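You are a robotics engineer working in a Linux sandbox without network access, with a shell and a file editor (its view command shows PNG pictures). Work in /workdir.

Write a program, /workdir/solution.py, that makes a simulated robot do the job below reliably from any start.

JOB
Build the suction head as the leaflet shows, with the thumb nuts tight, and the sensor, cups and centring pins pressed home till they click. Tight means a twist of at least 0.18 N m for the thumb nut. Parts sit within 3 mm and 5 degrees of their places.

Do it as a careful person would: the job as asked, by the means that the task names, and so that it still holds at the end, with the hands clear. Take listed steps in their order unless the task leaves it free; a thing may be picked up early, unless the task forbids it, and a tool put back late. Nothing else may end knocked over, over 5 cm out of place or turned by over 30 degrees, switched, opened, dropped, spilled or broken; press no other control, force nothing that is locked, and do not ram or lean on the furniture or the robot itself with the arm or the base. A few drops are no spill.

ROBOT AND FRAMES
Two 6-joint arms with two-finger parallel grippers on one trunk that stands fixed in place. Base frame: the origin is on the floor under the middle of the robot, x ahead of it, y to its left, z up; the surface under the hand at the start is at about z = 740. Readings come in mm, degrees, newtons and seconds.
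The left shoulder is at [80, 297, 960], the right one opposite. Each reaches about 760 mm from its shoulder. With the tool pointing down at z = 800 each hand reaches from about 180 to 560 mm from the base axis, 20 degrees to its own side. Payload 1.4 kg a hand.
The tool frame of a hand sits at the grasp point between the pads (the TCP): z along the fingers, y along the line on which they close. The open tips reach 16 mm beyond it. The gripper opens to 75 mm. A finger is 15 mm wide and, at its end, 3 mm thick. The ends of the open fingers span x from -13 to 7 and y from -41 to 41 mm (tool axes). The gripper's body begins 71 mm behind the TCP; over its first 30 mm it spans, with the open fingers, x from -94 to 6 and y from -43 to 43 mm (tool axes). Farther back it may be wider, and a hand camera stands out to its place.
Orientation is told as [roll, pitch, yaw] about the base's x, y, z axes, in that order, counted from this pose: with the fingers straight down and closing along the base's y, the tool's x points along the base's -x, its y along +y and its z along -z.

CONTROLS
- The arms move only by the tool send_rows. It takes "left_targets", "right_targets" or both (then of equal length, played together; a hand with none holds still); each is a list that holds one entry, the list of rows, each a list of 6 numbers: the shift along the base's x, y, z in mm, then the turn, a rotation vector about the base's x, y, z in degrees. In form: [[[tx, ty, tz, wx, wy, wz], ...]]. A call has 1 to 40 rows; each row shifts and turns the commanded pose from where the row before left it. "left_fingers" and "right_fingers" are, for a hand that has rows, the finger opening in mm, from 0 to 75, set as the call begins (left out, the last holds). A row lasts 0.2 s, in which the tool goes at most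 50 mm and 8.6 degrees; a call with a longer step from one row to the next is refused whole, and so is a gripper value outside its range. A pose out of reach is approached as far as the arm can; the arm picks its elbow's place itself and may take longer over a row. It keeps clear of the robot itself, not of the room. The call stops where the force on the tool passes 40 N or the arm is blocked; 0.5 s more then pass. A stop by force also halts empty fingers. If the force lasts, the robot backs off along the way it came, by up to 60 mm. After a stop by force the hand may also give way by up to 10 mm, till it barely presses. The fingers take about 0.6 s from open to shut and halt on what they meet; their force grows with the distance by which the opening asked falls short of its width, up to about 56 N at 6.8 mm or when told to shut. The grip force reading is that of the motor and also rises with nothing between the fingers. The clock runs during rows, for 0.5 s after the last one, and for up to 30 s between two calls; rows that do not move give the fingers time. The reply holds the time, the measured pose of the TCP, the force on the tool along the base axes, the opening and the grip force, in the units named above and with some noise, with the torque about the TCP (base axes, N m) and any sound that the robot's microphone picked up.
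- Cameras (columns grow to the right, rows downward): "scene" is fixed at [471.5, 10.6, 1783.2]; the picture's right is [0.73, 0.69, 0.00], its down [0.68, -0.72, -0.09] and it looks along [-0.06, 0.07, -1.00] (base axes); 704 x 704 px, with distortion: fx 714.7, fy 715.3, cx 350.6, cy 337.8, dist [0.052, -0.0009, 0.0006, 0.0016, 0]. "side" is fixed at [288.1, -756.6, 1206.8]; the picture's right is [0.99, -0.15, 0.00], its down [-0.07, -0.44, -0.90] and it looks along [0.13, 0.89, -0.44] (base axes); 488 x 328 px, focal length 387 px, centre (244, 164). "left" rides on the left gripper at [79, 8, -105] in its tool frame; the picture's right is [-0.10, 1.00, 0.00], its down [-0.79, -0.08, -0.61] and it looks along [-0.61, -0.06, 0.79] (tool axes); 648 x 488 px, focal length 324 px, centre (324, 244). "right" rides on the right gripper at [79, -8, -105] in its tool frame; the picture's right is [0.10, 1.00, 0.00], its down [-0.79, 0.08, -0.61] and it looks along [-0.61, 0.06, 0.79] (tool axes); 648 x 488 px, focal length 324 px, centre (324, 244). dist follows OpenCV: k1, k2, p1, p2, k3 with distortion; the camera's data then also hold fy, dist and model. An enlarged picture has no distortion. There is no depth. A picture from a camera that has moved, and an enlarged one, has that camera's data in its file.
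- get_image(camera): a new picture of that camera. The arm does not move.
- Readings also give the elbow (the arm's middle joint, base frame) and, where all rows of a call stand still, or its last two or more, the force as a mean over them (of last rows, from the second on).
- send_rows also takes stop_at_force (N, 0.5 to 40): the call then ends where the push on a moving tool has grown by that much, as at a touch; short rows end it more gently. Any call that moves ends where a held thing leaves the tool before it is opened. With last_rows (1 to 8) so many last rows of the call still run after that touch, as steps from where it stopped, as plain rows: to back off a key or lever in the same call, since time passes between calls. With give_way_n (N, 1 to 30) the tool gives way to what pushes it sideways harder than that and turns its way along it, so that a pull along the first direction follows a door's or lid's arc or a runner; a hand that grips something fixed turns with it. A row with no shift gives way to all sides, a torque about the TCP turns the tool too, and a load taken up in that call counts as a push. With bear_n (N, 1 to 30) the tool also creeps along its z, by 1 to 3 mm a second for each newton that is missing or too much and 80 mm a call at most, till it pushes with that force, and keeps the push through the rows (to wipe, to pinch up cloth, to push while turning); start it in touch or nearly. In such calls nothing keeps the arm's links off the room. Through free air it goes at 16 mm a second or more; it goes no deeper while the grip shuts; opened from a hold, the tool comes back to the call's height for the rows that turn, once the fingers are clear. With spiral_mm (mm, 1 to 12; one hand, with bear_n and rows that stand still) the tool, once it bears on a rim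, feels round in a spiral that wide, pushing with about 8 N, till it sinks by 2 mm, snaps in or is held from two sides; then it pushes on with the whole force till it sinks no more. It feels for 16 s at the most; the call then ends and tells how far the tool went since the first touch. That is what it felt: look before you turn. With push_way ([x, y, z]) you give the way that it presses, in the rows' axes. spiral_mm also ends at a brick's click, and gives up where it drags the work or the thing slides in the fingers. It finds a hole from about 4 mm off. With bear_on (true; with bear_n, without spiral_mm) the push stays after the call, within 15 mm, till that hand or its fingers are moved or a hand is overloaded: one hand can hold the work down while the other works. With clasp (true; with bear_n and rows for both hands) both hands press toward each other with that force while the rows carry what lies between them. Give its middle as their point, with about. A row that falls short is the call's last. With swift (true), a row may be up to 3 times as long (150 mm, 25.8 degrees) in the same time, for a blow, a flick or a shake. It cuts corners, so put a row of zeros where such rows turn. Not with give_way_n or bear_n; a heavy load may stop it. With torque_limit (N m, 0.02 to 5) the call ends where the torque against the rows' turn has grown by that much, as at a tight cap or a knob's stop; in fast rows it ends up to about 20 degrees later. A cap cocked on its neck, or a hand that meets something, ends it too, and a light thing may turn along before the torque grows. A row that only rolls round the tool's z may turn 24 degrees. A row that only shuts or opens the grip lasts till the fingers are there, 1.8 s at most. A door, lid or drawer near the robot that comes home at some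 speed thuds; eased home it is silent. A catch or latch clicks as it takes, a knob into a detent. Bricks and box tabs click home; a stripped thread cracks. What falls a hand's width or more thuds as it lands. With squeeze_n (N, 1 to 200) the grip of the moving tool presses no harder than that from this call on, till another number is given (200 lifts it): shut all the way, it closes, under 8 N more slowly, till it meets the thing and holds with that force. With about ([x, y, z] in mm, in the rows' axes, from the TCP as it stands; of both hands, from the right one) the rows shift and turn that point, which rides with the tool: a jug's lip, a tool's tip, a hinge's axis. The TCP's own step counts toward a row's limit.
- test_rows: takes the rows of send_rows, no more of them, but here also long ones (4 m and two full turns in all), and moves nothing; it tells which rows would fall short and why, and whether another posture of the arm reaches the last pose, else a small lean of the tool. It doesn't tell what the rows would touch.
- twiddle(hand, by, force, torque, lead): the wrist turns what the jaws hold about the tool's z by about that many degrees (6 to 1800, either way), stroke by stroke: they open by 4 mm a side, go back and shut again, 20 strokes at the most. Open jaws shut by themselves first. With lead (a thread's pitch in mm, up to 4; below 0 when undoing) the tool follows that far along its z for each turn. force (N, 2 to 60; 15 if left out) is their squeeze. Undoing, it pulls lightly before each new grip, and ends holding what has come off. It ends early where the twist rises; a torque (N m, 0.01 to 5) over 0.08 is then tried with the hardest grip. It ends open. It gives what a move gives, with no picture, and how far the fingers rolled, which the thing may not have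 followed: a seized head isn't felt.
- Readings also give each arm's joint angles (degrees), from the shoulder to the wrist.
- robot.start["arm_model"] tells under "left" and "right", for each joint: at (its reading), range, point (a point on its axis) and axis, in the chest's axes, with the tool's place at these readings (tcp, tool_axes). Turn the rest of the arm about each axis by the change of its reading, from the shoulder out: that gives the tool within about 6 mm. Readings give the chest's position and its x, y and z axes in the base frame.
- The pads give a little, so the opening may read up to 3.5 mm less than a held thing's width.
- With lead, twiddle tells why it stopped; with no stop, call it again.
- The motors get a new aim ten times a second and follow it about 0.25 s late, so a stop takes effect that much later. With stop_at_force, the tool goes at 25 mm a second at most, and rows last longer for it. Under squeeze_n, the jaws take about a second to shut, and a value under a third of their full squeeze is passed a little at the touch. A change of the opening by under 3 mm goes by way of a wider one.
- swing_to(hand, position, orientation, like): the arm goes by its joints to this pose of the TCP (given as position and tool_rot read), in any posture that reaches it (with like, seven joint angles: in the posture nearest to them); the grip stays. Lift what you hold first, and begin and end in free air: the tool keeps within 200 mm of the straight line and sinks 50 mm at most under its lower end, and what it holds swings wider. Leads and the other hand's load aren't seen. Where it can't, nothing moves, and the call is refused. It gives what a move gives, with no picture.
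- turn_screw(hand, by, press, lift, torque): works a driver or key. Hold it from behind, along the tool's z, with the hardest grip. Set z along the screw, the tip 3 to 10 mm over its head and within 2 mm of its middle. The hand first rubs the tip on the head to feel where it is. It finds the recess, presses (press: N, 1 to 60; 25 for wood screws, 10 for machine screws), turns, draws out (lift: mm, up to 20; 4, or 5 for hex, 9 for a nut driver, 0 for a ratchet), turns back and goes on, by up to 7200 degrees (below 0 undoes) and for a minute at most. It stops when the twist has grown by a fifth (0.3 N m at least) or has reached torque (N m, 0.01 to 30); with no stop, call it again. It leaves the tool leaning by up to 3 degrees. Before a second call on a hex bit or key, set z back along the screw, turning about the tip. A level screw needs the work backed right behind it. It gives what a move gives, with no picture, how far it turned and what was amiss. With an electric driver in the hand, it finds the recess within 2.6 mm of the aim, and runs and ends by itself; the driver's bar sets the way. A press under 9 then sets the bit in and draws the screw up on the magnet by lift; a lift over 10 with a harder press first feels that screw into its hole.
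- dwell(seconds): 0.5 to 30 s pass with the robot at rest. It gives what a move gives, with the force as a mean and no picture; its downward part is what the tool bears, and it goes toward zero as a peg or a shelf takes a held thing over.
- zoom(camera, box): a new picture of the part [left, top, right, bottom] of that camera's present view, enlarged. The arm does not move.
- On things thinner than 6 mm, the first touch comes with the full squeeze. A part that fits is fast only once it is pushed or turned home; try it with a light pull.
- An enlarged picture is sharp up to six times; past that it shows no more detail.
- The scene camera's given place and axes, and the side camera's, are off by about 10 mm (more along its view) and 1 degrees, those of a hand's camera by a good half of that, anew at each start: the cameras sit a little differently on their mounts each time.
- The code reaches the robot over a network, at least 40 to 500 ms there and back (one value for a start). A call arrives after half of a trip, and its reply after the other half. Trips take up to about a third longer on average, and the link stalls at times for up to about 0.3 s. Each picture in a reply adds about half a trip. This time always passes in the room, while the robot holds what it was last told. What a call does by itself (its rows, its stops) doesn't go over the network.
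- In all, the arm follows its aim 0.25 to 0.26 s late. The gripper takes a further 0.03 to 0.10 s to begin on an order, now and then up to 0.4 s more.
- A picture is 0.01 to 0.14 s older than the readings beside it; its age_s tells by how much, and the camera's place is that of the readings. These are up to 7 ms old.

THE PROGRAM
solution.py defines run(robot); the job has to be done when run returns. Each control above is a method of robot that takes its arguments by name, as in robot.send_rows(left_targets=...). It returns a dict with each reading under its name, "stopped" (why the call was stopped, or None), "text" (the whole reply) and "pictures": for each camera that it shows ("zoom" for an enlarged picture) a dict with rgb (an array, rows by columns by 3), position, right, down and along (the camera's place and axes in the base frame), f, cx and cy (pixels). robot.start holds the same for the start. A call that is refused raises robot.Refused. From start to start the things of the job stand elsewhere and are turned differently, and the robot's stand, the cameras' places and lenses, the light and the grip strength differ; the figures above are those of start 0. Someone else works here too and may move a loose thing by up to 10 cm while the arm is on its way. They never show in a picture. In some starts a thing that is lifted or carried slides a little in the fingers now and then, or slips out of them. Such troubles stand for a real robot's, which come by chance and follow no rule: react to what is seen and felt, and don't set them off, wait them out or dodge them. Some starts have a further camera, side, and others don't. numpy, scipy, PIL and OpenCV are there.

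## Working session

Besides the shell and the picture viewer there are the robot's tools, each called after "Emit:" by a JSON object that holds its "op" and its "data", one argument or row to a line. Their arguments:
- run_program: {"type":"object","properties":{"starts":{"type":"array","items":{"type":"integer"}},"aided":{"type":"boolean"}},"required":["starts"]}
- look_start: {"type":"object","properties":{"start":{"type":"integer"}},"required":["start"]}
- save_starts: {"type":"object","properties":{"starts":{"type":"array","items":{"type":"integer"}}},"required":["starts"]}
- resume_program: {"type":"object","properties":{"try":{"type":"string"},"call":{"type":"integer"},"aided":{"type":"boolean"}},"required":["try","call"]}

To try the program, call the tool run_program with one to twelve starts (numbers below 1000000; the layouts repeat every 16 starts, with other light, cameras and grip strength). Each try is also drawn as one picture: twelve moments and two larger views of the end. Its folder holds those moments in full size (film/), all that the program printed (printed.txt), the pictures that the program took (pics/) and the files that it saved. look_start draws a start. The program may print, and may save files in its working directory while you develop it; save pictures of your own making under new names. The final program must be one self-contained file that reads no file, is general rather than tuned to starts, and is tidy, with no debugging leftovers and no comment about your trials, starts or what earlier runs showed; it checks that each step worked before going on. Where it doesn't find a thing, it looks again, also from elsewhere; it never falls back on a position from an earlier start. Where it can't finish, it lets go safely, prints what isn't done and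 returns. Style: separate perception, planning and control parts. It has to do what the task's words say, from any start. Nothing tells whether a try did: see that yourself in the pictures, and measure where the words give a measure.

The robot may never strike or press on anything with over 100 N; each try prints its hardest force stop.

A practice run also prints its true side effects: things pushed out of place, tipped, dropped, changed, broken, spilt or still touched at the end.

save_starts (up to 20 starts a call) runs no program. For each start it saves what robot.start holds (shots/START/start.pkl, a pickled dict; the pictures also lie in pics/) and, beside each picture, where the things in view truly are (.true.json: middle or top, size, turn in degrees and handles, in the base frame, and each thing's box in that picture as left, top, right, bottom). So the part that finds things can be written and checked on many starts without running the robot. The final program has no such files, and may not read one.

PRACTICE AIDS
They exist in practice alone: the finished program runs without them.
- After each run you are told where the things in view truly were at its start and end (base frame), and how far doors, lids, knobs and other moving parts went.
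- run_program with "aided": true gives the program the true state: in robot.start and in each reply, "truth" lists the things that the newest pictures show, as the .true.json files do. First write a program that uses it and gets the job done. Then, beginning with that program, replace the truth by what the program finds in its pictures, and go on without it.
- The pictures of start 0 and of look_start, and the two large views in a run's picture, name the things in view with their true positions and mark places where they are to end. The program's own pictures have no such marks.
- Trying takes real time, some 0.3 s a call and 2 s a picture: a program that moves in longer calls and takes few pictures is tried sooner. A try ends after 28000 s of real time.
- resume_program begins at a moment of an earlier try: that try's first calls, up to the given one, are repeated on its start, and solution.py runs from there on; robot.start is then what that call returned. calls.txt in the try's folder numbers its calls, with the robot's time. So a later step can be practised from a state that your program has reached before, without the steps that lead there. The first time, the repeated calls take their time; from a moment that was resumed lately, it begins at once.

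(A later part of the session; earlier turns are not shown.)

```bash
cd /workdir && cat src/d_fit.py src/f_arm.py
```

```text
# ======================================================================================
# Perception: pictures, and fitting shapes to their edges
# ======================================================================================

def traits(rgb):
    """The three numbers by which a tint is told."""
    r, g, b = np.moveaxis(rgb, -1, 0)
    return np.stack([np.log((r + 8) / (g + 8)), np.log((b + 8) / (g + 8)), (r + g + b) / 3], -1)


class View:
    """One picture with its lens. Things in it are told in the camera's own frame."""

    def __init__(self, picture):
        self.rgb = np.ascontiguousarray(picture["rgb"])
        self.f = float(picture["f"])
        self.centre = np.array([picture["cx"], picture["cy"]], float) - 0.5
        self.size = np.array(self.rgb.shape[1::-1])
        axes = np.c_[picture["right"], picture["down"], picture["along"]]
        self.told = pose(picture["position"], Rotation.from_matrix(axes).as_matrix())
        self.tone = cv2.GaussianBlur(self.rgb.astype(np.float32), (0, 0), 0.8)
        self._slopes = {}

    def lens(self):
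        return np.array([[self.f, 0, self.centre[0]], [0, self.f, self.centre[1]], [0, 0, 1]])

    def project(self, points):
        points = np.asarray(points, float)
        return self.f * points[..., :2] / np.maximum(points[..., 2:], 1e-3) + self.centre

    def ray(self, pixel):
        return np.r_[(np.asarray(pixel, float) - self.centre) / self.f, 1]

    def holds(self, pixels, border=3):
        return ((pixels >= border) & (pixels <= self.size - 1 - border)).all(-1)

    def sample(self, image, pixels):
        pixels = np.asarray(pixels, np.float32)
        grid = pixels.reshape(len(pixels), -1, 2)
        values = cv2.remap(image, grid, None, cv2.INTER_LINEAR, borderMode=cv2.BORDER_REPLICATE)
        return values.reshape(pixels.shape[:-1] + image.shape[2:])

    def cap_bonus(self, kind, T):
        """A bonus if the colour of a kind's cap shows at its top, and a penalty if at its foot."""
        if kind.cap is None:
            return 0.0
        ends = np.outer(np.r_[3:12:2, kind.height - np.r_[3:12:2]], Z)
        seen, (low, high) = traits(self.sample(self.tone, self.project(apply(T, ends)))), np.array(kind.cap).T
        foot, top = ((seen > low) & (seen < high)).all(1).reshape(2, -1).mean(1)
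        return 0.4 * float(top - foot)

    def slopes(self, stride):
        """How clear an edge lies near each stride-th pixel, for eight directions of its normal."""
        if stride not in self._slopes:
            xx, xy, yy = np.zeros((3,) + self.rgb.shape[:2], np.float32)
            for channel in range(3):
                soft = cv2.GaussianBlur(16 * np.sqrt(self.tone[..., channel] + 6), (0, 0), 0.8)
                gx, gy = (cv2.Sobel(soft, cv2.CV_32F, k, 1 - k, scale=1 / 8) for k in (1, 0))
                xx, xy, yy = xx + gx * gx, xy + gx * gy, yy + gy * gy
            power = xx + yy + 1e-6
            clear, maps = 255 * power / (power + 16), []
            kernel = np.ones((2 * (stride // 2) + 3,) * 2, np.uint8)
            for k in range(8):
                c, s = math.cos(k * math.pi / 8), math.sin(k * math.pi / 8)
                share = (c * c * xx + 2 * c * s * xy + s * s * yy) / power
                along = (clear * cv2.pow(share, 6)).astype(np.uint8)
                maps.append(cv2.blur(cv2.dilate(along, kernel), (stride | 3,) * 2)[::stride, ::stride])
            self._slopes[stride] = np.array(maps)
        return self._slopes[stride]


def visible_edges(view, shape, T, screens=(), spacing=5.0):
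    """Edge points of a shape at T that the camera sees: places, pixels and normals in the picture.

    screens are the placed shapes that may stand in front of it.
    """
    eye = inverse(T)[:3, 3]
    step = spacing * max(np.linalg.norm(eye - shape.middle), 60) / view.f
    local, tangents = shape.edges(eye, step)
    points = apply(T, local)
    keep = (points[:, 2] > 25) & view.holds(view.project(points))
    local, tangents, points = local[keep], tangents[keep], points[keep]
    keep = ~shape.hides(eye, local)
    for screen in screens:
        if keep.any():
            keep[keep] = ~screen.hides(np.zeros(3), points[keep], 0.8)
    points, tangents = points[keep], tangents[keep] @ T[:3, :3].T
    pixels = view.project(points)
    along = view.project(points + 0.01 * tangents) - pixels
    along /= np.linalg.norm(along, axis=1, keepdims=True) + 1e-12
    return points, pixels, np.c_[-along[:, 1], along[:, 0]]


def edge_candidates(view, pixels, normals, reach, count=4):
    """The clearest edges across each pixel: their offsets along the normal and their weights."""
    offsets = np.arange(-reach - 2, reach + 3)
    line = pixels[:, None] + offsets[:, None] * normals[:, None]
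    along = np.c_[normals[:, 1], -normals[:, 0]][:, None]
    tones = sum(view.sample(view.tone, line + k * along) for k in (-1.5, 0, 1.5)) / 3
    slope = np.linalg.norm(tones[:, 2:] - tones[:, :-2], axis=2) / 2
    left, mid, right = slope[:, :-2], slope[:, 1:-1], slope[:, 2:]
    peaks = np.where((mid >= left) & (mid > right), mid, 0)
    best = np.argsort(-peaks, axis=1)[:, :count]
    left, mid, right, peak = (np.take_along_axis(a, best, 1) for a in (left, mid, right, peaks))
    where = best - reach + np.clip((left - right) / (2 * (left - 2 * mid + right) - 1e-9), -0.5, 0.5)
    peak *= 8 / np.sqrt(np.take_along_axis(tones[:, 2:-2].mean(2), best, 1) + 6)
    return where, peak ** 2 / (peak ** 2 + 3.5 ** 2) * (peak > 1.2)


class Sighting:
    """What a fit found: the pose, how well the edges bear it out and how much they tell.

    information is the inverse covariance of a step about the point `about`. support is the share
    of the count of edge points that were found. evidence also grows with the length of those
    edges, and so tells between poses that show more or fewer of them.
    """

    def __init__(self, T, about, information, support=0.0, count=0, evidence=0.0):
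        self.T, self.about, self.information = T, about, information
        self.support, self.count, self.evidence = support, count, evidence


def fit(views, shape, T, spread, screens=(), reach=8, about=None, rounds=3, expected=None):
    """Fits the pose T of a shape to the views' edges.

    All views are from one camera at one place. spread is the covariance of the likely step from
    the expected pose (T if none), about the point `about`; reach is how many pixels off the edges
    may be at T.
    """
    start, prior = T if expected is None else expected, np.linalg.inv(spread)
    if about is None:
        about = apply(start, shape.middle)
    anchor = apply(inverse(start), about)
    finest = max(view.f for view in views)
    for stage in range(rounds):
        now = reach * (3.0 / reach) ** (stage / max(rounds - 1, 1)) if reach > 3 else 3
        rows = []
        for view in views:
            span = max(3, int(now * view.f / finest + 0.5))
            points, pixels, normals = visible_edges(view, shape, T, screens)
            if len(points):
                where, weight = edge_candidates(view, pixels, normals, span)
                where += ((pixels - view.centre) * normals).sum(1)[:, None]
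                rows.append((apply(inverse(T), points), normals, where, weight,
                             np.full(len(points), view.f), np.full(len(points), span)))
        if not rows:
            return Sighting(T, about, np.zeros((6, 6)))
        local, normals, where, weight, f, span = (np.concatenate(a) for a in zip(*rows))
        for width in (0.55, 0.45, 0.36, 0.3, 0.25):
            p, centre = apply(T, local), apply(T, anchor)
            flat = (p[:, :2] * normals).sum(1) / p[:, 2]
            miss = where - (f * flat)[:, None]
            sigma = np.maximum(span * width, 0.9)[:, None]
            likely = weight * np.exp(-0.5 * (miss / sigma) ** 2)
            total = likely.sum(1)
            trust = total / (total + 0.15)
            miss = (likely * miss).sum(1) / (total + 1e-9)
            slope = np.c_[normals, -flat] * (f / p[:, 2])[:, None]
            J = np.c_[slope, np.cross(p - centre, slope) * math.pi / 180]
            weighted = J * (trust / (2.0 * sigma[:, 0]) ** 2)[:, None]
            information = weighted.T @ J
            step = np.linalg.solve(information + prior,
                                   weighted.T @ miss - prior @ step_between(start, T, about))
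            T = nudged(T, step, centre)
    cells = np.c_[p[:, :2] * (f / p[:, 2] / 5)[:, None], np.abs(normals[:, 0]) > 0.7, f].round()
    _, which, crowd = np.unique(cells, axis=0, return_inverse=True, return_counts=True)
    girth = 2 * math.pi * shape.radius * sum(view.f for view in views) / p[:, 2].mean() / 5
    return Sighting(T, apply(T, anchor), information, float(likely.max(1).mean()), len(local),
                    float(((likely.max(1) - 0.35) / crowd[which.ravel()]).sum() / girth))


def slide(maps, layers, cells, reach):
    """The mean of the maps' layers under a pattern of cells, for every shift within reach."""
    shifts, (u, v) = np.arange(-reach, reach + 1), cells.round().astype(int).T
    _, height, width = maps.shape
    rows = ((v[:, None] + shifts).clip(0, height - 1) + layers[:, None] * height) * width
    columns = (u[:, None] + shifts).clip(0, width - 1)
    total = maps.ravel()[rows[:, :, None] + columns[:, None, :]].sum(0, dtype=np.uint16)
    return total / np.float32(255 * max(len(cells), 1))


class Pattern:
    """The picture of a shape as a pattern of edges, with probes just inside and outside it."""

    def __init__(self, view, shape, T, screens, spacing):
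        _, pixels, normals = visible_edges(view, shape, T, screens, spacing)
        every = len(pixels) // 120 + 1
        self.view, self.middle = view, view.project(apply(T, shape.middle))
        self.offsets, self.normals = pixels[::every] - self.middle, normals[::every]
        self.ways = np.arctan2(self.normals[:, 1], self.normals[:, 0]) * 8 / math.pi
        self.shape, self.T, self.probes = shape, T, None

    def edge_match(self, roll, stride, reach):
        cells = (self.middle + self.offsets @ turn(roll * Z)[:2, :2].T) / stride
        return slide(self.view.slopes(stride), np.round(self.ways + roll / 22.5).astype(int) % 8, cells, reach)

    def tint_match(self, tint, roll, stride, reach):
        """How well a map of a colour, with a cell for each stride, fills the outline and ends there."""
        if self.probes is None:
            view, back = self.view, inverse(self.T)
            probes = np.vstack([self.offsets + side * 2.5 * view.f / self.T[2, 3] * self.normals
                                for side in SIDES])
            far = np.c_[(probes + self.middle - view.centre) / view.f, np.ones(len(probes))] * 3000
            inside = self.shape.hides(back[:3, 3], apply(back, far))
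            self.probes = probes[inside][::2], probes[~inside]
        within, beyond = (slide(tint[None], np.zeros(len(probes), int),
                                (self.middle + probes @ turn(roll * Z)[:2, :2].T) / stride, reach)
                          for probes in self.probes)
        return 0.5 * within - 0.25 * beyond


def search(view, shape, guesses, screens, reach, stride, rolls=(0,), tint=None, each=1):
    """Slides and rolls the pictures of a shape at the guessed poses over a view, up to reach pixels.

    Gives the poses that match best, the best first.
    """
    peaks, steps = [], int(reach / stride + 0.5)
    for T in guesses:
        pattern = Pattern(view, shape, T, screens, 5.0 + stride)
        for roll in rolls if len(pattern.ways) > 7 else ():
            score = pattern.edge_match(roll, stride, steps)
            if tint is not None:
                score += pattern.tint_match(tint, roll, stride, steps)
            for _ in range(each):
                _, best, _, (u, v) = cv2.minMaxLoc(score)
                cv2.circle(score, (u, v), 3, -1, -1)
                peaks.append((best, T, roll, pattern.middle, stride * (np.array([u, v]) - steps)))
    for _, T, roll, middle, shift in sorted(peaks, key=lambda peak: -peak[0]):
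        ray = unit(view.ray(middle))
        yield pose(R=turn_between(ray, view.ray(middle + shift)) @ turn(ray * roll)) @ T


def any_attitude(kind, middle):
    """Poses of a round thing with its middle there which, rolled about the line of sight, are all
    that it can have; and those rolls."""
    step = min(math.degrees(6 / kind.shape.radius), 22.5)
    facing = turn_between(Z, -middle)
    attitudes = [facing @ turn(aspect * Y) for aspect in np.arange(10, 91 if kind.reversible else 171, 20)]
    return [pose(middle - R @ kind.shape.middle, R) for R in attitudes], np.arange(0, 360, step)
# ======================================================================================
# The model of the arms: their linkage, and how far they truly are from where they read
# ======================================================================================

HANDS = ("left", "right")
TOOL_DOWN = np.diag([-1.0, 1.0, -1.0])


def turns_about(axis, degrees):
    """Rotation matrices about base axis 0, 1 or 2, for an array of angles."""
    c, s = np.cos(np.radians(degrees)), np.sin(np.radians(degrees))
    R = np.zeros(np.shape(c) + (3, 3))
    i, j = (axis + 1) % 3, (axis + 2) % 3
    R[..., axis, axis], R[..., i, i], R[..., j, j], R[..., i, j], R[..., j, i] = 1, c, c, -s, s
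    return R


def poses(p, R):
    """Poses from arrays of places and rotations."""
    T = np.zeros(np.broadcast_shapes(np.shape(p)[:-1], np.shape(R)[:-2]) + (4, 4))
    T[..., :3, :3], T[..., :3, 3], T[..., 3, 3] = R, p, 1
    return T


class Linkage:
    """The six joints of one arm. All methods also take arrays of joint sets or poses."""

    LOW = np.array([-148.0, -88, 24, -88, 2, -118])
    HIGH = np.array([173.0, 118, 175, 88, 178, 118])
    OFFSET, UPPER, FORE, BEND, NECK = 20.0, 264.0, 252.25, 13.76, 73.9
    TO_TCP = np.array([44.0, 0, 166.3])

    def __init__(self, hand):
        self.mirror = 1 if hand == "right" else -1
        self.shoulder = np.array([60.0, -300 * self.mirror, 960])

    def chain(self, q):
        """The places of the shoulder, the elbow and the two wrist joints."""
        swing = np.radians(self.mirror * q[..., :1])
        out = np.cos(swing) * X + np.sin(swing) * Y
        pitches = np.radians(np.cumsum(q[..., 1:4], -1) - (0, self.BEND, 0))[..., None]
        links = (np.sin(pitches) * out[..., None, :] + np.cos(pitches) * Z) \
            * np.array([[self.UPPER], [self.FORE], [self.NECK]])
        first = (self.shoulder + self.OFFSET * out)[..., None, :]
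        return np.cumsum(np.concatenate([first, links], -2), -2)

    def pose(self, q):
        R = (turns_about(2, self.mirror * q[..., 0]) @ turns_about(1, q[..., 1:4].sum(-1) - 180)
             @ turns_about(0, self.mirror * (90 - q[..., 4]))
             @ turns_about(2, -self.mirror * q[..., 5]) @ TOOL_DOWN)
        return poses(self.chain(q)[..., 3, :] + R @ self.TO_TCP, R)

    def joints(self, T):
        """The joints for a pose; not a number where it is too far."""
        wrist = T[..., :3, 3] - T[..., :3, :3] @ self.TO_TCP - self.shoulder
        swing = np.degrees(np.arctan2(wrist[..., 1], wrist[..., 0]))
        M = turns_about(2, -swing) @ T[..., :3, :3] @ TOOL_DOWN
        pitch = np.arctan2(M[..., 0, 2], M[..., 2, 2]) + math.pi
        out = np.hypot(wrist[..., 0], wrist[..., 1]) - self.OFFSET - self.NECK * np.sin(pitch)
        up = wrist[..., 2] - self.NECK * np.cos(pitch)
        cosine = (out ** 2 + up ** 2 - self.UPPER ** 2 - self.FORE ** 2) / (2 * self.UPPER * self.FORE)
        elbow = np.arccos(np.where(np.abs(cosine) < 1, cosine, np.nan))
        lift = np.arctan2(out, up) - np.arctan2(self.FORE * np.sin(elbow),
                                                self.UPPER + self.FORE * np.cos(elbow))
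        yaw = np.arcsin(np.clip(M[..., 1, 2], -1, 1))
        roll = np.arctan2(M[..., 1, 0], M[..., 1, 1])
        q = np.degrees(np.stack([self.mirror * np.radians(swing), lift, elbow, pitch - lift - elbow,
                                 self.mirror * yaw, -self.mirror * roll], -1))
        return q + (0, 0, self.BEND, -self.BEND, 90, 0)

    def slack(self, q):
        """How many degrees the joints are inside their ranges."""
        return np.nan_to_num(np.minimum(q - self.LOW, self.HIGH - q).min(-1), nan=-90)


class Calibration:
    """A Kalman filter over the errors of both arms and the place of the frame.

    For each arm it holds the joints' offsets and sag, the error of the hand camera's mount and a
    remainder that is forgotten as the arm moves on. It learns from every sight of the frame.
    """

    BASE, FRAME_PLACE = slice(0, 6), slice(6, 9)
    JOINTS, TOOL, MOUNT, REST = slice(0, 9), slice(9, 15), slice(15, 21), slice(21, 27)
    REST_SPREAD = np.array([0.8, 0.8, 0.8, 0.2, 0.2, 0.2])
    PIVOT = np.array([450.0, 0, 740])

    def __init__(self):
        self.links = {hand: Linkage(hand) for hand in HANDS}
        self.frame_at_first = np.eye(4)
        per_arm = np.r_[[2.5] * 6, [1.0] * 3, [1.0] * 3, [0.3] * 3, [5.0] * 3, [0.4] * 3,
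                        self.REST_SPREAD]
        spread = np.r_[20, 20, 8, 0.3, 0.3, 1.2, [0.01] * 3, per_arm, per_arm]
        self.x, self.P = np.zeros(len(spread)), np.diag(spread ** 2)
        self.own = {hand: 9 + 27 * k + np.arange(27) for k, hand in enumerate(HANDS)}

    def _parts(self, hand, x):
        own = x[self.own[hand]]
        before = nudged(np.eye(4), x[self.BASE], self.PIVOT)
        after = nudged(np.eye(4), own[self.TOOL] + own[self.REST])
        return before, own[self.JOINTS], after

    def _bend(self, hand, q, errors):
        """How far the links stand from the joints' readings."""
        chain = self.links[hand].chain(q)
        out = np.linalg.norm((chain - chain[..., 3:, :])[..., :2], axis=-1)
        pitch = np.radians(q[..., 1:4].sum(-1))
        loads = np.stack([out[..., 0] / 400 - 1, out[..., 1] / 250 - 1, np.sin(pitch)], -1)
        return errors[:6] + (loads * errors[6:]) @ np.eye(6)[1:4]

    def tool(self, hand, q, x=None):
        """The true pose of the tool at these joint readings."""
        before, errors, after = self._parts(hand, self.x if x is None else x)
        return before @ self.links[hand].pose(q + self._bend(hand, q, errors)) @ after

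    def joints(self, hand, T):
        """The joint readings at which the tool truly has this pose."""
        before, errors, after = self._parts(hand, self.x)
        links = self.links[hand].joints(inverse(before) @ T @ inverse(after))
        return links - self._bend(hand, links - self._bend(hand, links, errors), errors)

    def mount(self, hand, x=None):
        """The pose of the hand camera in the tool frame."""
        s = self.links[hand].mirror
        right, along = unit([0.0972 * s, 0.9953, 0]), unit([-0.6096, 0.0595 * s, 0.7905])
        down = unit(np.cross(along, right))
        nominal = pose([79.3, -7.75 * s, -104.6], np.c_[np.cross(down, along), down, along])
        return nudged(nominal, (self.x if x is None else x)[self.own[hand]][self.MOUNT])

    def camera(self, hand, q, x=None):
        return self.tool(hand, q, x) @ self.mount(hand, x)

    def frame(self, x=None):
        dx, dy, yaw = (self.x if x is None else x)[self.FRAME_PLACE]
        return nudged(self.frame_at_first, np.array([dx, dy, 0, 0, 0, yaw]))

    def _slopes(self, seen, about):
        """How the pose seen(x) changes with the state, as steps about a point."""
        T = seen(self.x)
        return np.array([step_between(T, seen(self.x + 1e-3 * d), about) / 1e-3
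                         for d in np.eye(len(self.x))]).T

    def expect(self, seen, about):
        """The covariance of the pose seen(x), which is one as a camera sees it."""
        H = self._slopes(seen, about)
        return H @ self.P @ H.T

    def learn(self, seen, sighting, floor):
        """Takes in a sighting of the pose seen(x); floor is the covariance it can't get under."""
        noise = np.linalg.inv(sighting.information + 1e-6 * np.eye(6)) + floor
        before = self.x.copy()
        for _ in range(2):
            H = self._slopes(seen, sighting.about)
            back = step_between(sighting.T, seen(self.x), sighting.about)
            gain = self.P @ H.T @ np.linalg.inv(H @ self.P @ H.T + noise)
            self.x = before + gain @ (H @ (self.x - before) - back)
        self.P -= gain @ H @ self.P
        self.P = (self.P + self.P.T) / 2

    def arm_moved(self, hand, degrees):
        keep = 0.9 * math.exp(-degrees / 60)
        rest = self.own[hand][self.REST]
        self.x[rest] *= keep
        self.P[rest] *= keep
        self.P[:, rest] *= keep
        self.P[rest, rest] += (1 - keep ** 2) * self.REST_SPREAD ** 2

    def frame_disturbed(self, shift, yaw):
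        at = np.arange(len(self.x))[self.FRAME_PLACE]
        self.P[at, at] += np.array([shift, shift, yaw]) ** 2

    def frame_seen_at(self, T, first):
        """Takes the frame's pose from the fixed camera. The first one defines the world's axes."""
        if first or np.abs(step_between(self.frame(), T)).max() > 1.0:
            at = np.arange(len(self.x))[self.FRAME_PLACE]
            self.frame_at_first, self.x[at], self.P[at], self.P[:, at] = T, 0, 0, 0
            self.frame_disturbed(*((0.01, 0.01) if first else (0.7, 0.3)))
```

```bash
cd /workdir && cat src/g_world.py src/h_eyes.py
```

```text
# ======================================================================================
# What is known of the workplace
# ======================================================================================

class Thing:
    """A thing with its pose on the table, on the frame or in a hand.

    doubt is the covariance of a step about its middle, in the axes of what carries it.
    """

    def __init__(self, kind, local, doubt, carrier="table"):
        self.kind, self.local, self.doubt, self.carrier = kind, local, doubt, carrier


def resting(kind, R, camera, ray, floor):
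    """The pose in which a thing, so turned, lies on the floor with its middle on a camera's ray."""
    way, corners = camera[:3, :3] @ ray, (kind.shape.corners - kind.shape.middle) @ R.T
    height = TABLE + kind.shape.middle[2]
    for _ in range(0 if kind.deck else 2):
        middle = camera[:3, 3] + way * (height - camera[2, 3]) / way[2]
        height = (floor(corners + middle) - corners[:, 2]).max()
    return pose(camera[:3, 3] + way * (height - camera[2, 3]) / way[2] - R @ kind.shape.middle, R)


def settled(R):
    """A rotation, set upright, level or upside down if it nearly is."""
    axis = R[:3, 2]
    nearest = max((Z, -Z, unit(axis * (1, 1, 0))), key=lambda way: way @ axis)
    return (turn_between(axis, nearest) if angle(axis, nearest) < 12 else np.eye(3)) @ R[:3, :3]


def disc(radius):
    return cv2.getStructuringElement(cv2.MORPH_ELLIPSE, (2 * int(radius) + 1,) * 2)


class Terrain:
    """A map of how high everything stands, in cells of 2 mm."""

    CELL, CORNER, SIZE = 2.0, np.array([-140.0, -760.0]), np.array([540, 760])
    MARGINS = (0, 2, 6, 12, 20)

    def __init__(self, world, but=()):
        self.heights = world.ground.copy()
        shapes = [(thing.kind.shape, world.pose(thing)) for thing in world.things
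                  if thing.carrier not in HANDS and thing not in but]
        points = np.vstack([apply(T, shape.skin(2.0)) for shape, T in shapes])
        np.maximum.at(self.heights.ravel(), self.cells(points), np.float32(points[:, 2]))
        grown, self.grown = self.heights, []
        for more in np.diff((0, *self.MARGINS)):
            grown = cv2.dilate(grown, disc(more / self.CELL))
            self.grown.append(grown.ravel())

    @classmethod
    def places(cls):
        cells = np.indices(cls.SIZE).transpose(1, 2, 0) * cls.CELL + cls.CORNER
        return np.dstack([cells, np.full(cls.SIZE, TABLE)])

    @classmethod
    def cells(cls, points):
        rows, columns = (((points[..., k] - np.float32(cls.CORNER[k])) / cls.CELL + 0.5)
                         .astype(np.int32).clip(0, cls.SIZE[k] - 1) for k in (0, 1))
        return rows * np.int32(cls.SIZE[1]) + columns

    def gaps(self, tools, points):
        """For each margin and pose, how far the lowest of these points of a tool is above the map."""
        placed = (np.float32(tools[:, :3]).reshape(-1, 4) @ np.float32(np.c_[points, np.ones(len(points))]).T)
        placed = placed.reshape(len(tools), 3, -1).transpose(0, 2, 1)
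        cells = self.cells(placed)
        return np.array([(placed[..., 2] - grown[cells]).min(1) for grown in self.grown])


class Body:
    """The link to the robot, with its newest readings."""

    def __init__(self, robot):
        self.robot, self.readings = robot, dict(robot.start)

    def call(self, control, **arguments):
        reply = getattr(self.robot, control)(**arguments)
        self.readings.update((key, value) for key, value in reply.items() if key != "pictures")
        return reply

    def joints(self, hand):
        """The joint angles, from the tool's pose, which is read more finely than they are."""
        R = Rotation.from_euler("xyz", self.readings[hand + "_tool_rot"], degrees=True).as_matrix()
        fine = Linkage(hand).joints(pose(self.readings[hand + "_position"], R @ TOOL_DOWN))
        coarse = np.delete(np.array(self.readings[hand + "_joint angles"], float), 2)
        return fine if np.abs(fine - coarse).max() < 1.5 else coarse

    def opening(self, hand):
        return float(self.readings[hand + "_opening"])


class World:
    """The things, and where they and the hands are."""

    def __init__(self, body):
        self.body, self.calibration = body, Calibration()
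        self.frame = Thing(FRAME, np.eye(4), np.zeros((6, 6)), "frame")
        self.things = [self.frame]
        self.table_top = self.ground = None
        self.absences = []

    def carrier_pose(self, carrier):
        if carrier in HANDS:
            return self.calibration.tool(carrier, self.body.joints(carrier))
        return self.calibration.frame() if carrier == "frame" else np.eye(4)

    def pose(self, thing):
        return self.carrier_pose(thing.carrier) @ thing.local

    def hand_over(self, thing, carrier, T=None):
        """Notes that something else now carries a thing, where it is or at the pose T."""
        T = self.pose(thing) if T is None else T
        change = inverse(self.carrier_pose(carrier)) @ self.carrier_pose(thing.carrier)
        thing.local, thing.doubt = inverse(self.carrier_pose(carrier)) @ T, turned(thing.doubt, change)
        thing.carrier = carrier

    def touches(self, thing, point, height):
        """Notes that a point of a thing has met something at a known height."""
        carrier, middle, at = self.carrier_pose(thing.carrier), *apply(thing.local, [thing.kind.shape.middle, point])
        slope = carrier[2, :3] @ lever(at - middle)[:3]
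        gain = thing.doubt @ slope / (slope @ thing.doubt @ slope + 0.3 ** 2)
        thing.local = nudged(thing.local, gain * (height - apply(carrier, at)[2]), middle)
        thing.doubt = thing.doubt - np.outer(gain, slope @ thing.doubt)

    def missed(self, thing):
        """Notes that a closer look did not find a thing where it was believed to be."""
        self.absences.append((thing.kind, apply(self.pose(thing), thing.kind.shape.middle)))

    def distrust(self, kind, T):
        """How much those looks speak against a thing of this kind at T."""
        middle = apply(T, kind.shape.middle)
        return sum(0.25 for other, place in self.absences if other is kind and np.linalg.norm(place - middle) < 14)

    def loose(self, kind):
        return [thing for thing in self.things if thing.kind is kind and thing.carrier == "table"]

    def load(self, hand):
        return next((thing for thing in self.things if thing.carrier == hand), None)

    def floor(self, points):
        """The height of the table, or of the deck that is well under each point."""
        heights = np.full(len(points), TABLE)
        for thing in self.things:
            if thing.kind.deck:
                local = np.abs(apply(inverse(self.pose(thing)), points))
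                heights[(local[:, :2] + 2.5 < thing.kind.deck[:2]).all(1)] = TABLE + thing.kind.deck[2]
        return heights

    def likelihood(self, kind, T):
        """A bonus for a usual way to lie, and a penalty for leaning with nothing to lean on."""
        tilt = angle(T[:3, 2], Z * (np.sign(T[2, 2]) if kind.reversible else 1))
        if abs(wrap(tilt, 90)) < 10:
            return 0.06 if tilt < 45 else 0.0
        around = apply(T, kind.shape.middle) + (kind.shape.radius + 6) * turns_about(2, np.arange(0, 360, 30)) @ X
        return -0.04 if np.ptp(self.floor(around)) else -0.2

    def clashes(self, kind, T, but=()):
        """Whether a thing of this kind at T would be where another one is."""
        middle = kind.shape.middle
        core = apply(T, np.vstack([middle, middle + 0.5 * (kind.shape.skin(kind.shape.radius / 5) - middle)]))
        tray, _ = HOLDERS.get(kind, (None, ()))
        for other in (thing for thing in self.things if thing not in but and thing.kind is not tray):
            local = apply(inverse(self.pose(other)), core)
            if np.linalg.norm(local[0] - other.kind.shape.middle) < kind.shape.radius + other.kind.shape.radius:
                inside = other.kind.shape.distance(local) < 0.5
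                if other.kind.deck and not kind.deck:
                    inside &= local[:, 2] > other.kind.deck[2] + 2
                if inside.mean() > 0.06:
                    return True
        return False

    def assembly(self, but=()):
        """The shape of the frame with all that is on it."""
        return Shape(*[Placed(thing.kind.shape, thing.local) for thing in self.things
                       if thing.carrier == "frame" and thing not in but])

    def screens(self, camera, but=()):
        """All that may hide something from a camera, placed in the camera's frame."""
        carriers = {name: inverse(camera) @ self.carrier_pose(name) for name in (*HANDS, "frame", "table")}
        found = [Placed(t.kind.shape, carriers[t.carrier] @ t.local) for t in self.things if t not in but]
        return found + [Placed(shape, carriers[hand]) for hand in HANDS
                        for shape in (fingers_at(self.body.opening(hand)), PALM)]
# ======================================================================================
# Perception: looking with the hand cameras
# ======================================================================================

class Eye:
    """The camera on one hand."""

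    SEEN, CLEAR = 0.45, 0.6

    def __init__(self, world, hand):
        self.world, self.hand, self.calibration = world, hand, world.calibration
        self.views = []

    def camera(self, x=None):
        return self.calibration.camera(self.hand, self.world.body.joints(self.hand), x)

    def look(self, closely_at=None, radius=30.0):
        """Takes a picture, and an enlarged one of a ball round a point if one is given."""
        body = self.world.body
        self.views = [View(body.call("get_image", camera=self.hand)["pictures"][self.hand])]
        if closely_at is not None:
            view, point = self.views[0], apply(inverse(self.camera()), closely_at)
            times = min(view.size[1] / 2 / (view.f * radius / max(point[2], 50)), 4)
            half = view.size / times / 2
            middle = np.clip(view.project(point), half, view.size - half)
            if times > 1.5:
                part = [int(v) for v in np.r_[middle - half, middle + half]]
                self.views.append(View(body.call("zoom", camera=self.hand, box=part)["pictures"]["zoom"]))

    def _reach(self, shape, T, doubt, about):
        """How many pixels from its pose T a shape may show."""
        points = apply(T, shape.corners[::len(shape.corners) // 8])
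        slips = [np.sqrt(np.trace((lever(p - about) @ doubt @ lever(p - about).T)[:3, :3])) / max(p[2], 80)
                 for p in points]
        return float(np.clip(2.2 * self.views[0].f * np.median(slips), 4, 70))

    def _sharpen(self, shape, rough, doubt, screens, expected):
        """Carries a fit on in the enlarged picture, if there is one."""
        if len(self.views) == 1:
            return rough
        reach = int(2.5 * self.views[1].f / self.views[0].f)
        fine = fit(self.views, shape, rough.T, doubt, screens, reach, apply(expected @ inverse(rough.T), rough.about),
                   expected=expected)
        fine.support = max(fine.support, rough.support)
        return fine

    def _best_fit(self, shape, T, doubt, screens, about, others=()):
        """Fits a shape from T and some other poses, searching as widely as the doubt asks for."""
        wide, reach, starts = self.views[0], self._reach(shape, T, doubt, about), [T]
        if reach > 7 or others:
            rolls, stride = ((-6, -3, 0, 3, 6), 4) if reach > 30 else ((0,), 2)
            starts += itertools.islice(search(wide, shape, [T, *others], screens, reach, stride, rolls),
                                       3 if reach > 30 or others else 1)
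        rough = max((fit([wide], shape, start, doubt, screens, 9 if reach > 30 else 6, about, expected=T)
                     for start in starts), key=lambda sighting: sighting.support)
        return self._sharpen(shape, rough, doubt, screens, T)

    def learn_mount(self):
        """Finds the camera's place on the hand from the fingers' outlines."""
        def seen(x):
            return inverse(self.calibration.mount(self.hand, x))

        T = seen(self.calibration.x)
        about, fingers = T[:3, 3], fingers_at(self.world.body.opening(self.hand))
        doubt = self.calibration.expect(seen, about)
        found = max((fit(self.views, fingers, shifted(T, (dx, dy, 0)), doubt, (), 9, about, expected=T)
                     for dx in (-8, -3, 3, 8) for dy in (-8, -3, 3, 8)), key=lambda s: s.support)
        print('  mount', round(found.support, 2), step_between(T, found.T))  # DEV
        if found.support > 0.5:
            self.calibration.learn(seen, found, spread_of(0.1, 0.2))
        return found.support > 0.5

    def learn_from_frame(self, but=()):
        """Corrects the calibration by the frame and what is on it. Tells whether that was seen."""
        def seen(x):
            return inverse(self.camera(x)) @ self.calibration.frame(x)

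        world, T = self.world, seen(self.calibration.x)
        screens = world.screens(self.camera(), [t for t in world.things if t.carrier == "frame" and t not in but])
        shape, about = world.assembly(but), T[:3, 3]
        found = self._best_fit(shape, T, self.calibration.expect(seen, about), screens, about)
        if found.support < self.CLEAR:
            pushed = turned(spread_of([9, 9, 0], [0, 0, 4]), T)
            moved = self._best_fit(shape, T, self.calibration.expect(seen, about) + pushed, screens, about)
            print('  frame moved?', round(found.support, 2), round(moved.support, 2))  # DEV
            if moved.support > max(found.support, self.SEEN) + 0.07:
                self.calibration.frame_disturbed(9, 4)
                found = moved
        good = found.support > self.SEEN and found.count > 60
        before = world.carrier_pose(self.hand)  # DEV
        if good:
            self.calibration.learn(seen, found, spread_of(0.1, 0.04))
        print('  frame', round(found.support, 2), found.count, 'tool', step_between(before, world.carrier_pose(self.hand)), 'place', self.calibration.x[6:9])  # DEV
        return good

    def sight(self, thing, slack, others=()):
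        """Corrects the pose of a thing that is in a hand or on the frame. Tells whether it was seen.

        slack is the covariance of what may have happened to it, and others are more poses to try.
        """
        shape, to_camera = thing.kind.shape, inverse(self.camera()) @ self.world.carrier_pose(thing.carrier)
        T, doubt = to_camera @ thing.local, turned(thing.doubt + slack, to_camera)
        about, screens = apply(T, shape.middle), self.world.screens(self.camera(), [thing])
        found = self._best_fit(shape, T, 2 * doubt, screens, about, [to_camera @ each for each in others])
        good = found.support > self.SEEN and found.count > 20
        before = thing.local  # DEV
        if good:
            noise = np.linalg.inv(found.information + 1e-6 * np.eye(6)) \
                + spread_of([0.05, 0.05, 0.8], 0.2, turn_between(Z, about))
            gain = doubt @ np.linalg.inv(doubt + noise)
            thing.local = inverse(to_camera) @ nudged(T, gain @ step_between(T, found.T, about), about)
            thing.doubt = turned(doubt - gain @ doubt, inverse(to_camera))
        print('  sight', thing.kind.name, round(found.support, 2), found.count, step_between(before, thing.local, apply(before, shape.middle)), 'along %.1f' % (step_between(T, found.T, about)[:3] @ unit(about)), 'sd', np.sqrt(np.diag(thing.doubt)))  # DEV
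        return good

    def find(self, thing):
        """Finds a loose thing near where it was last seen, however it lies. Tells whether it did."""
        world, kind, wide, camera = self.world, thing.kind, self.views[0], self.camera()
        back, screens = inverse(camera), world.screens(camera, [thing])
        T, middle = back @ thing.local, apply(back @ thing.local, kind.shape.middle)
        reach = 16 * wide.f / middle[2]
        rolls = np.arange(-2, 3) * math.degrees(4 / kind.shape.radius) if kind.period else (0,)
        starts = list(itertools.islice(search(wide, kind.shape, [T], screens, reach, 2, rolls, each=2), 2))
        if kind.period:
            level = turn(heading(thing.local[:3, 0]) * Z)
            guesses = [back @ resting(kind, level @ tilt, camera, middle, world.floor) for tilt in kind.tilts]
        else:
            guesses, rolls = any_attitude(kind, middle)
        starts += itertools.islice(search(wide, kind.shape, guesses, (), reach, 2, rolls), 5)
        trials = []
        for start in starts:
            lying = resting(kind, settled(camera @ start), camera, apply(start, kind.shape.middle), world.floor)
            doubt = turned(spread_of([4, 4, 2.5], [2, 2, 8] if abs(lying[2, 2]) > 0.999 and not kind.period else 8), back)
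            found = fit([wide], kind.shape, back @ lying, doubt, screens, 6)
            merit = (0.4 * found.support + found.evidence + wide.cap_bonus(kind, found.T)
                     + world.likelihood(kind, camera @ found.T))
            trials.append((merit - world.clashes(kind, camera @ found.T, [thing]), found, doubt, back @ lying))
        merit, found, doubt, lying = max(trials, key=lambda trial: trial[0])
        found = self._sharpen(kind.shape, found, doubt, screens, lying)
        good = merit > 0 and found.support > self.SEEN and found.count > 20
        print('  find', kind.name, round(found.support, 2), found.count, [(round(t[0], 2), round(angle((camera @ t[1].T)[:3, 2], Z))) for t in trials], 'was', round(angle(thing.local[:3, 2], Z)), 'off', apply(camera, found.about) - apply(camera, middle))  # DEV
        if good:
            self._learn_from_lying(thing, found)
            thing.local, thing.doubt = self.camera() @ found.T, spread_of(1.0, 2.0)
        return good

    def _learn_from_lying(self, thing, found):
        """Corrects the calibration by a thing that lies at a known height, near a known place."""
        kind, camera = thing.kind, self.camera()
        lying = resting(kind, settled(camera @ found.T), camera, found.about, self.world.floor)
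        apart = (apply(thing.local, kind.shape.middle) - apply(lying, kind.shape.middle)) * (1, 1, 0)
        flat = abs(wrap(angle(lying[:3, 2], Z), 90)) < 0.1 and angle(lying[:3, 2], (camera @ found.T)[:3, 2]) < 4
        sideways = max(3.0, np.linalg.norm(apart))
        floor = spread_of([sideways, sideways, 0.5 if flat else 5], 60) + turned(
            spread_of([0, 0, 1], 0), turn_between(Z, camera[:3, :3] @ found.about))
        before = self.world.carrier_pose(self.hand)  # DEV
        self.calibration.learn(lambda x: inverse(self.camera(x)) @ shifted(lying, apart), found,
                               turned(floor, inverse(camera)))
        print('  learnt', step_between(before, self.world.carrier_pose(self.hand)), 'rest', apply(self.camera(), found.about)[2].round(1), apply(lying, kind.shape.middle)[2].round(1))  # DEV
```

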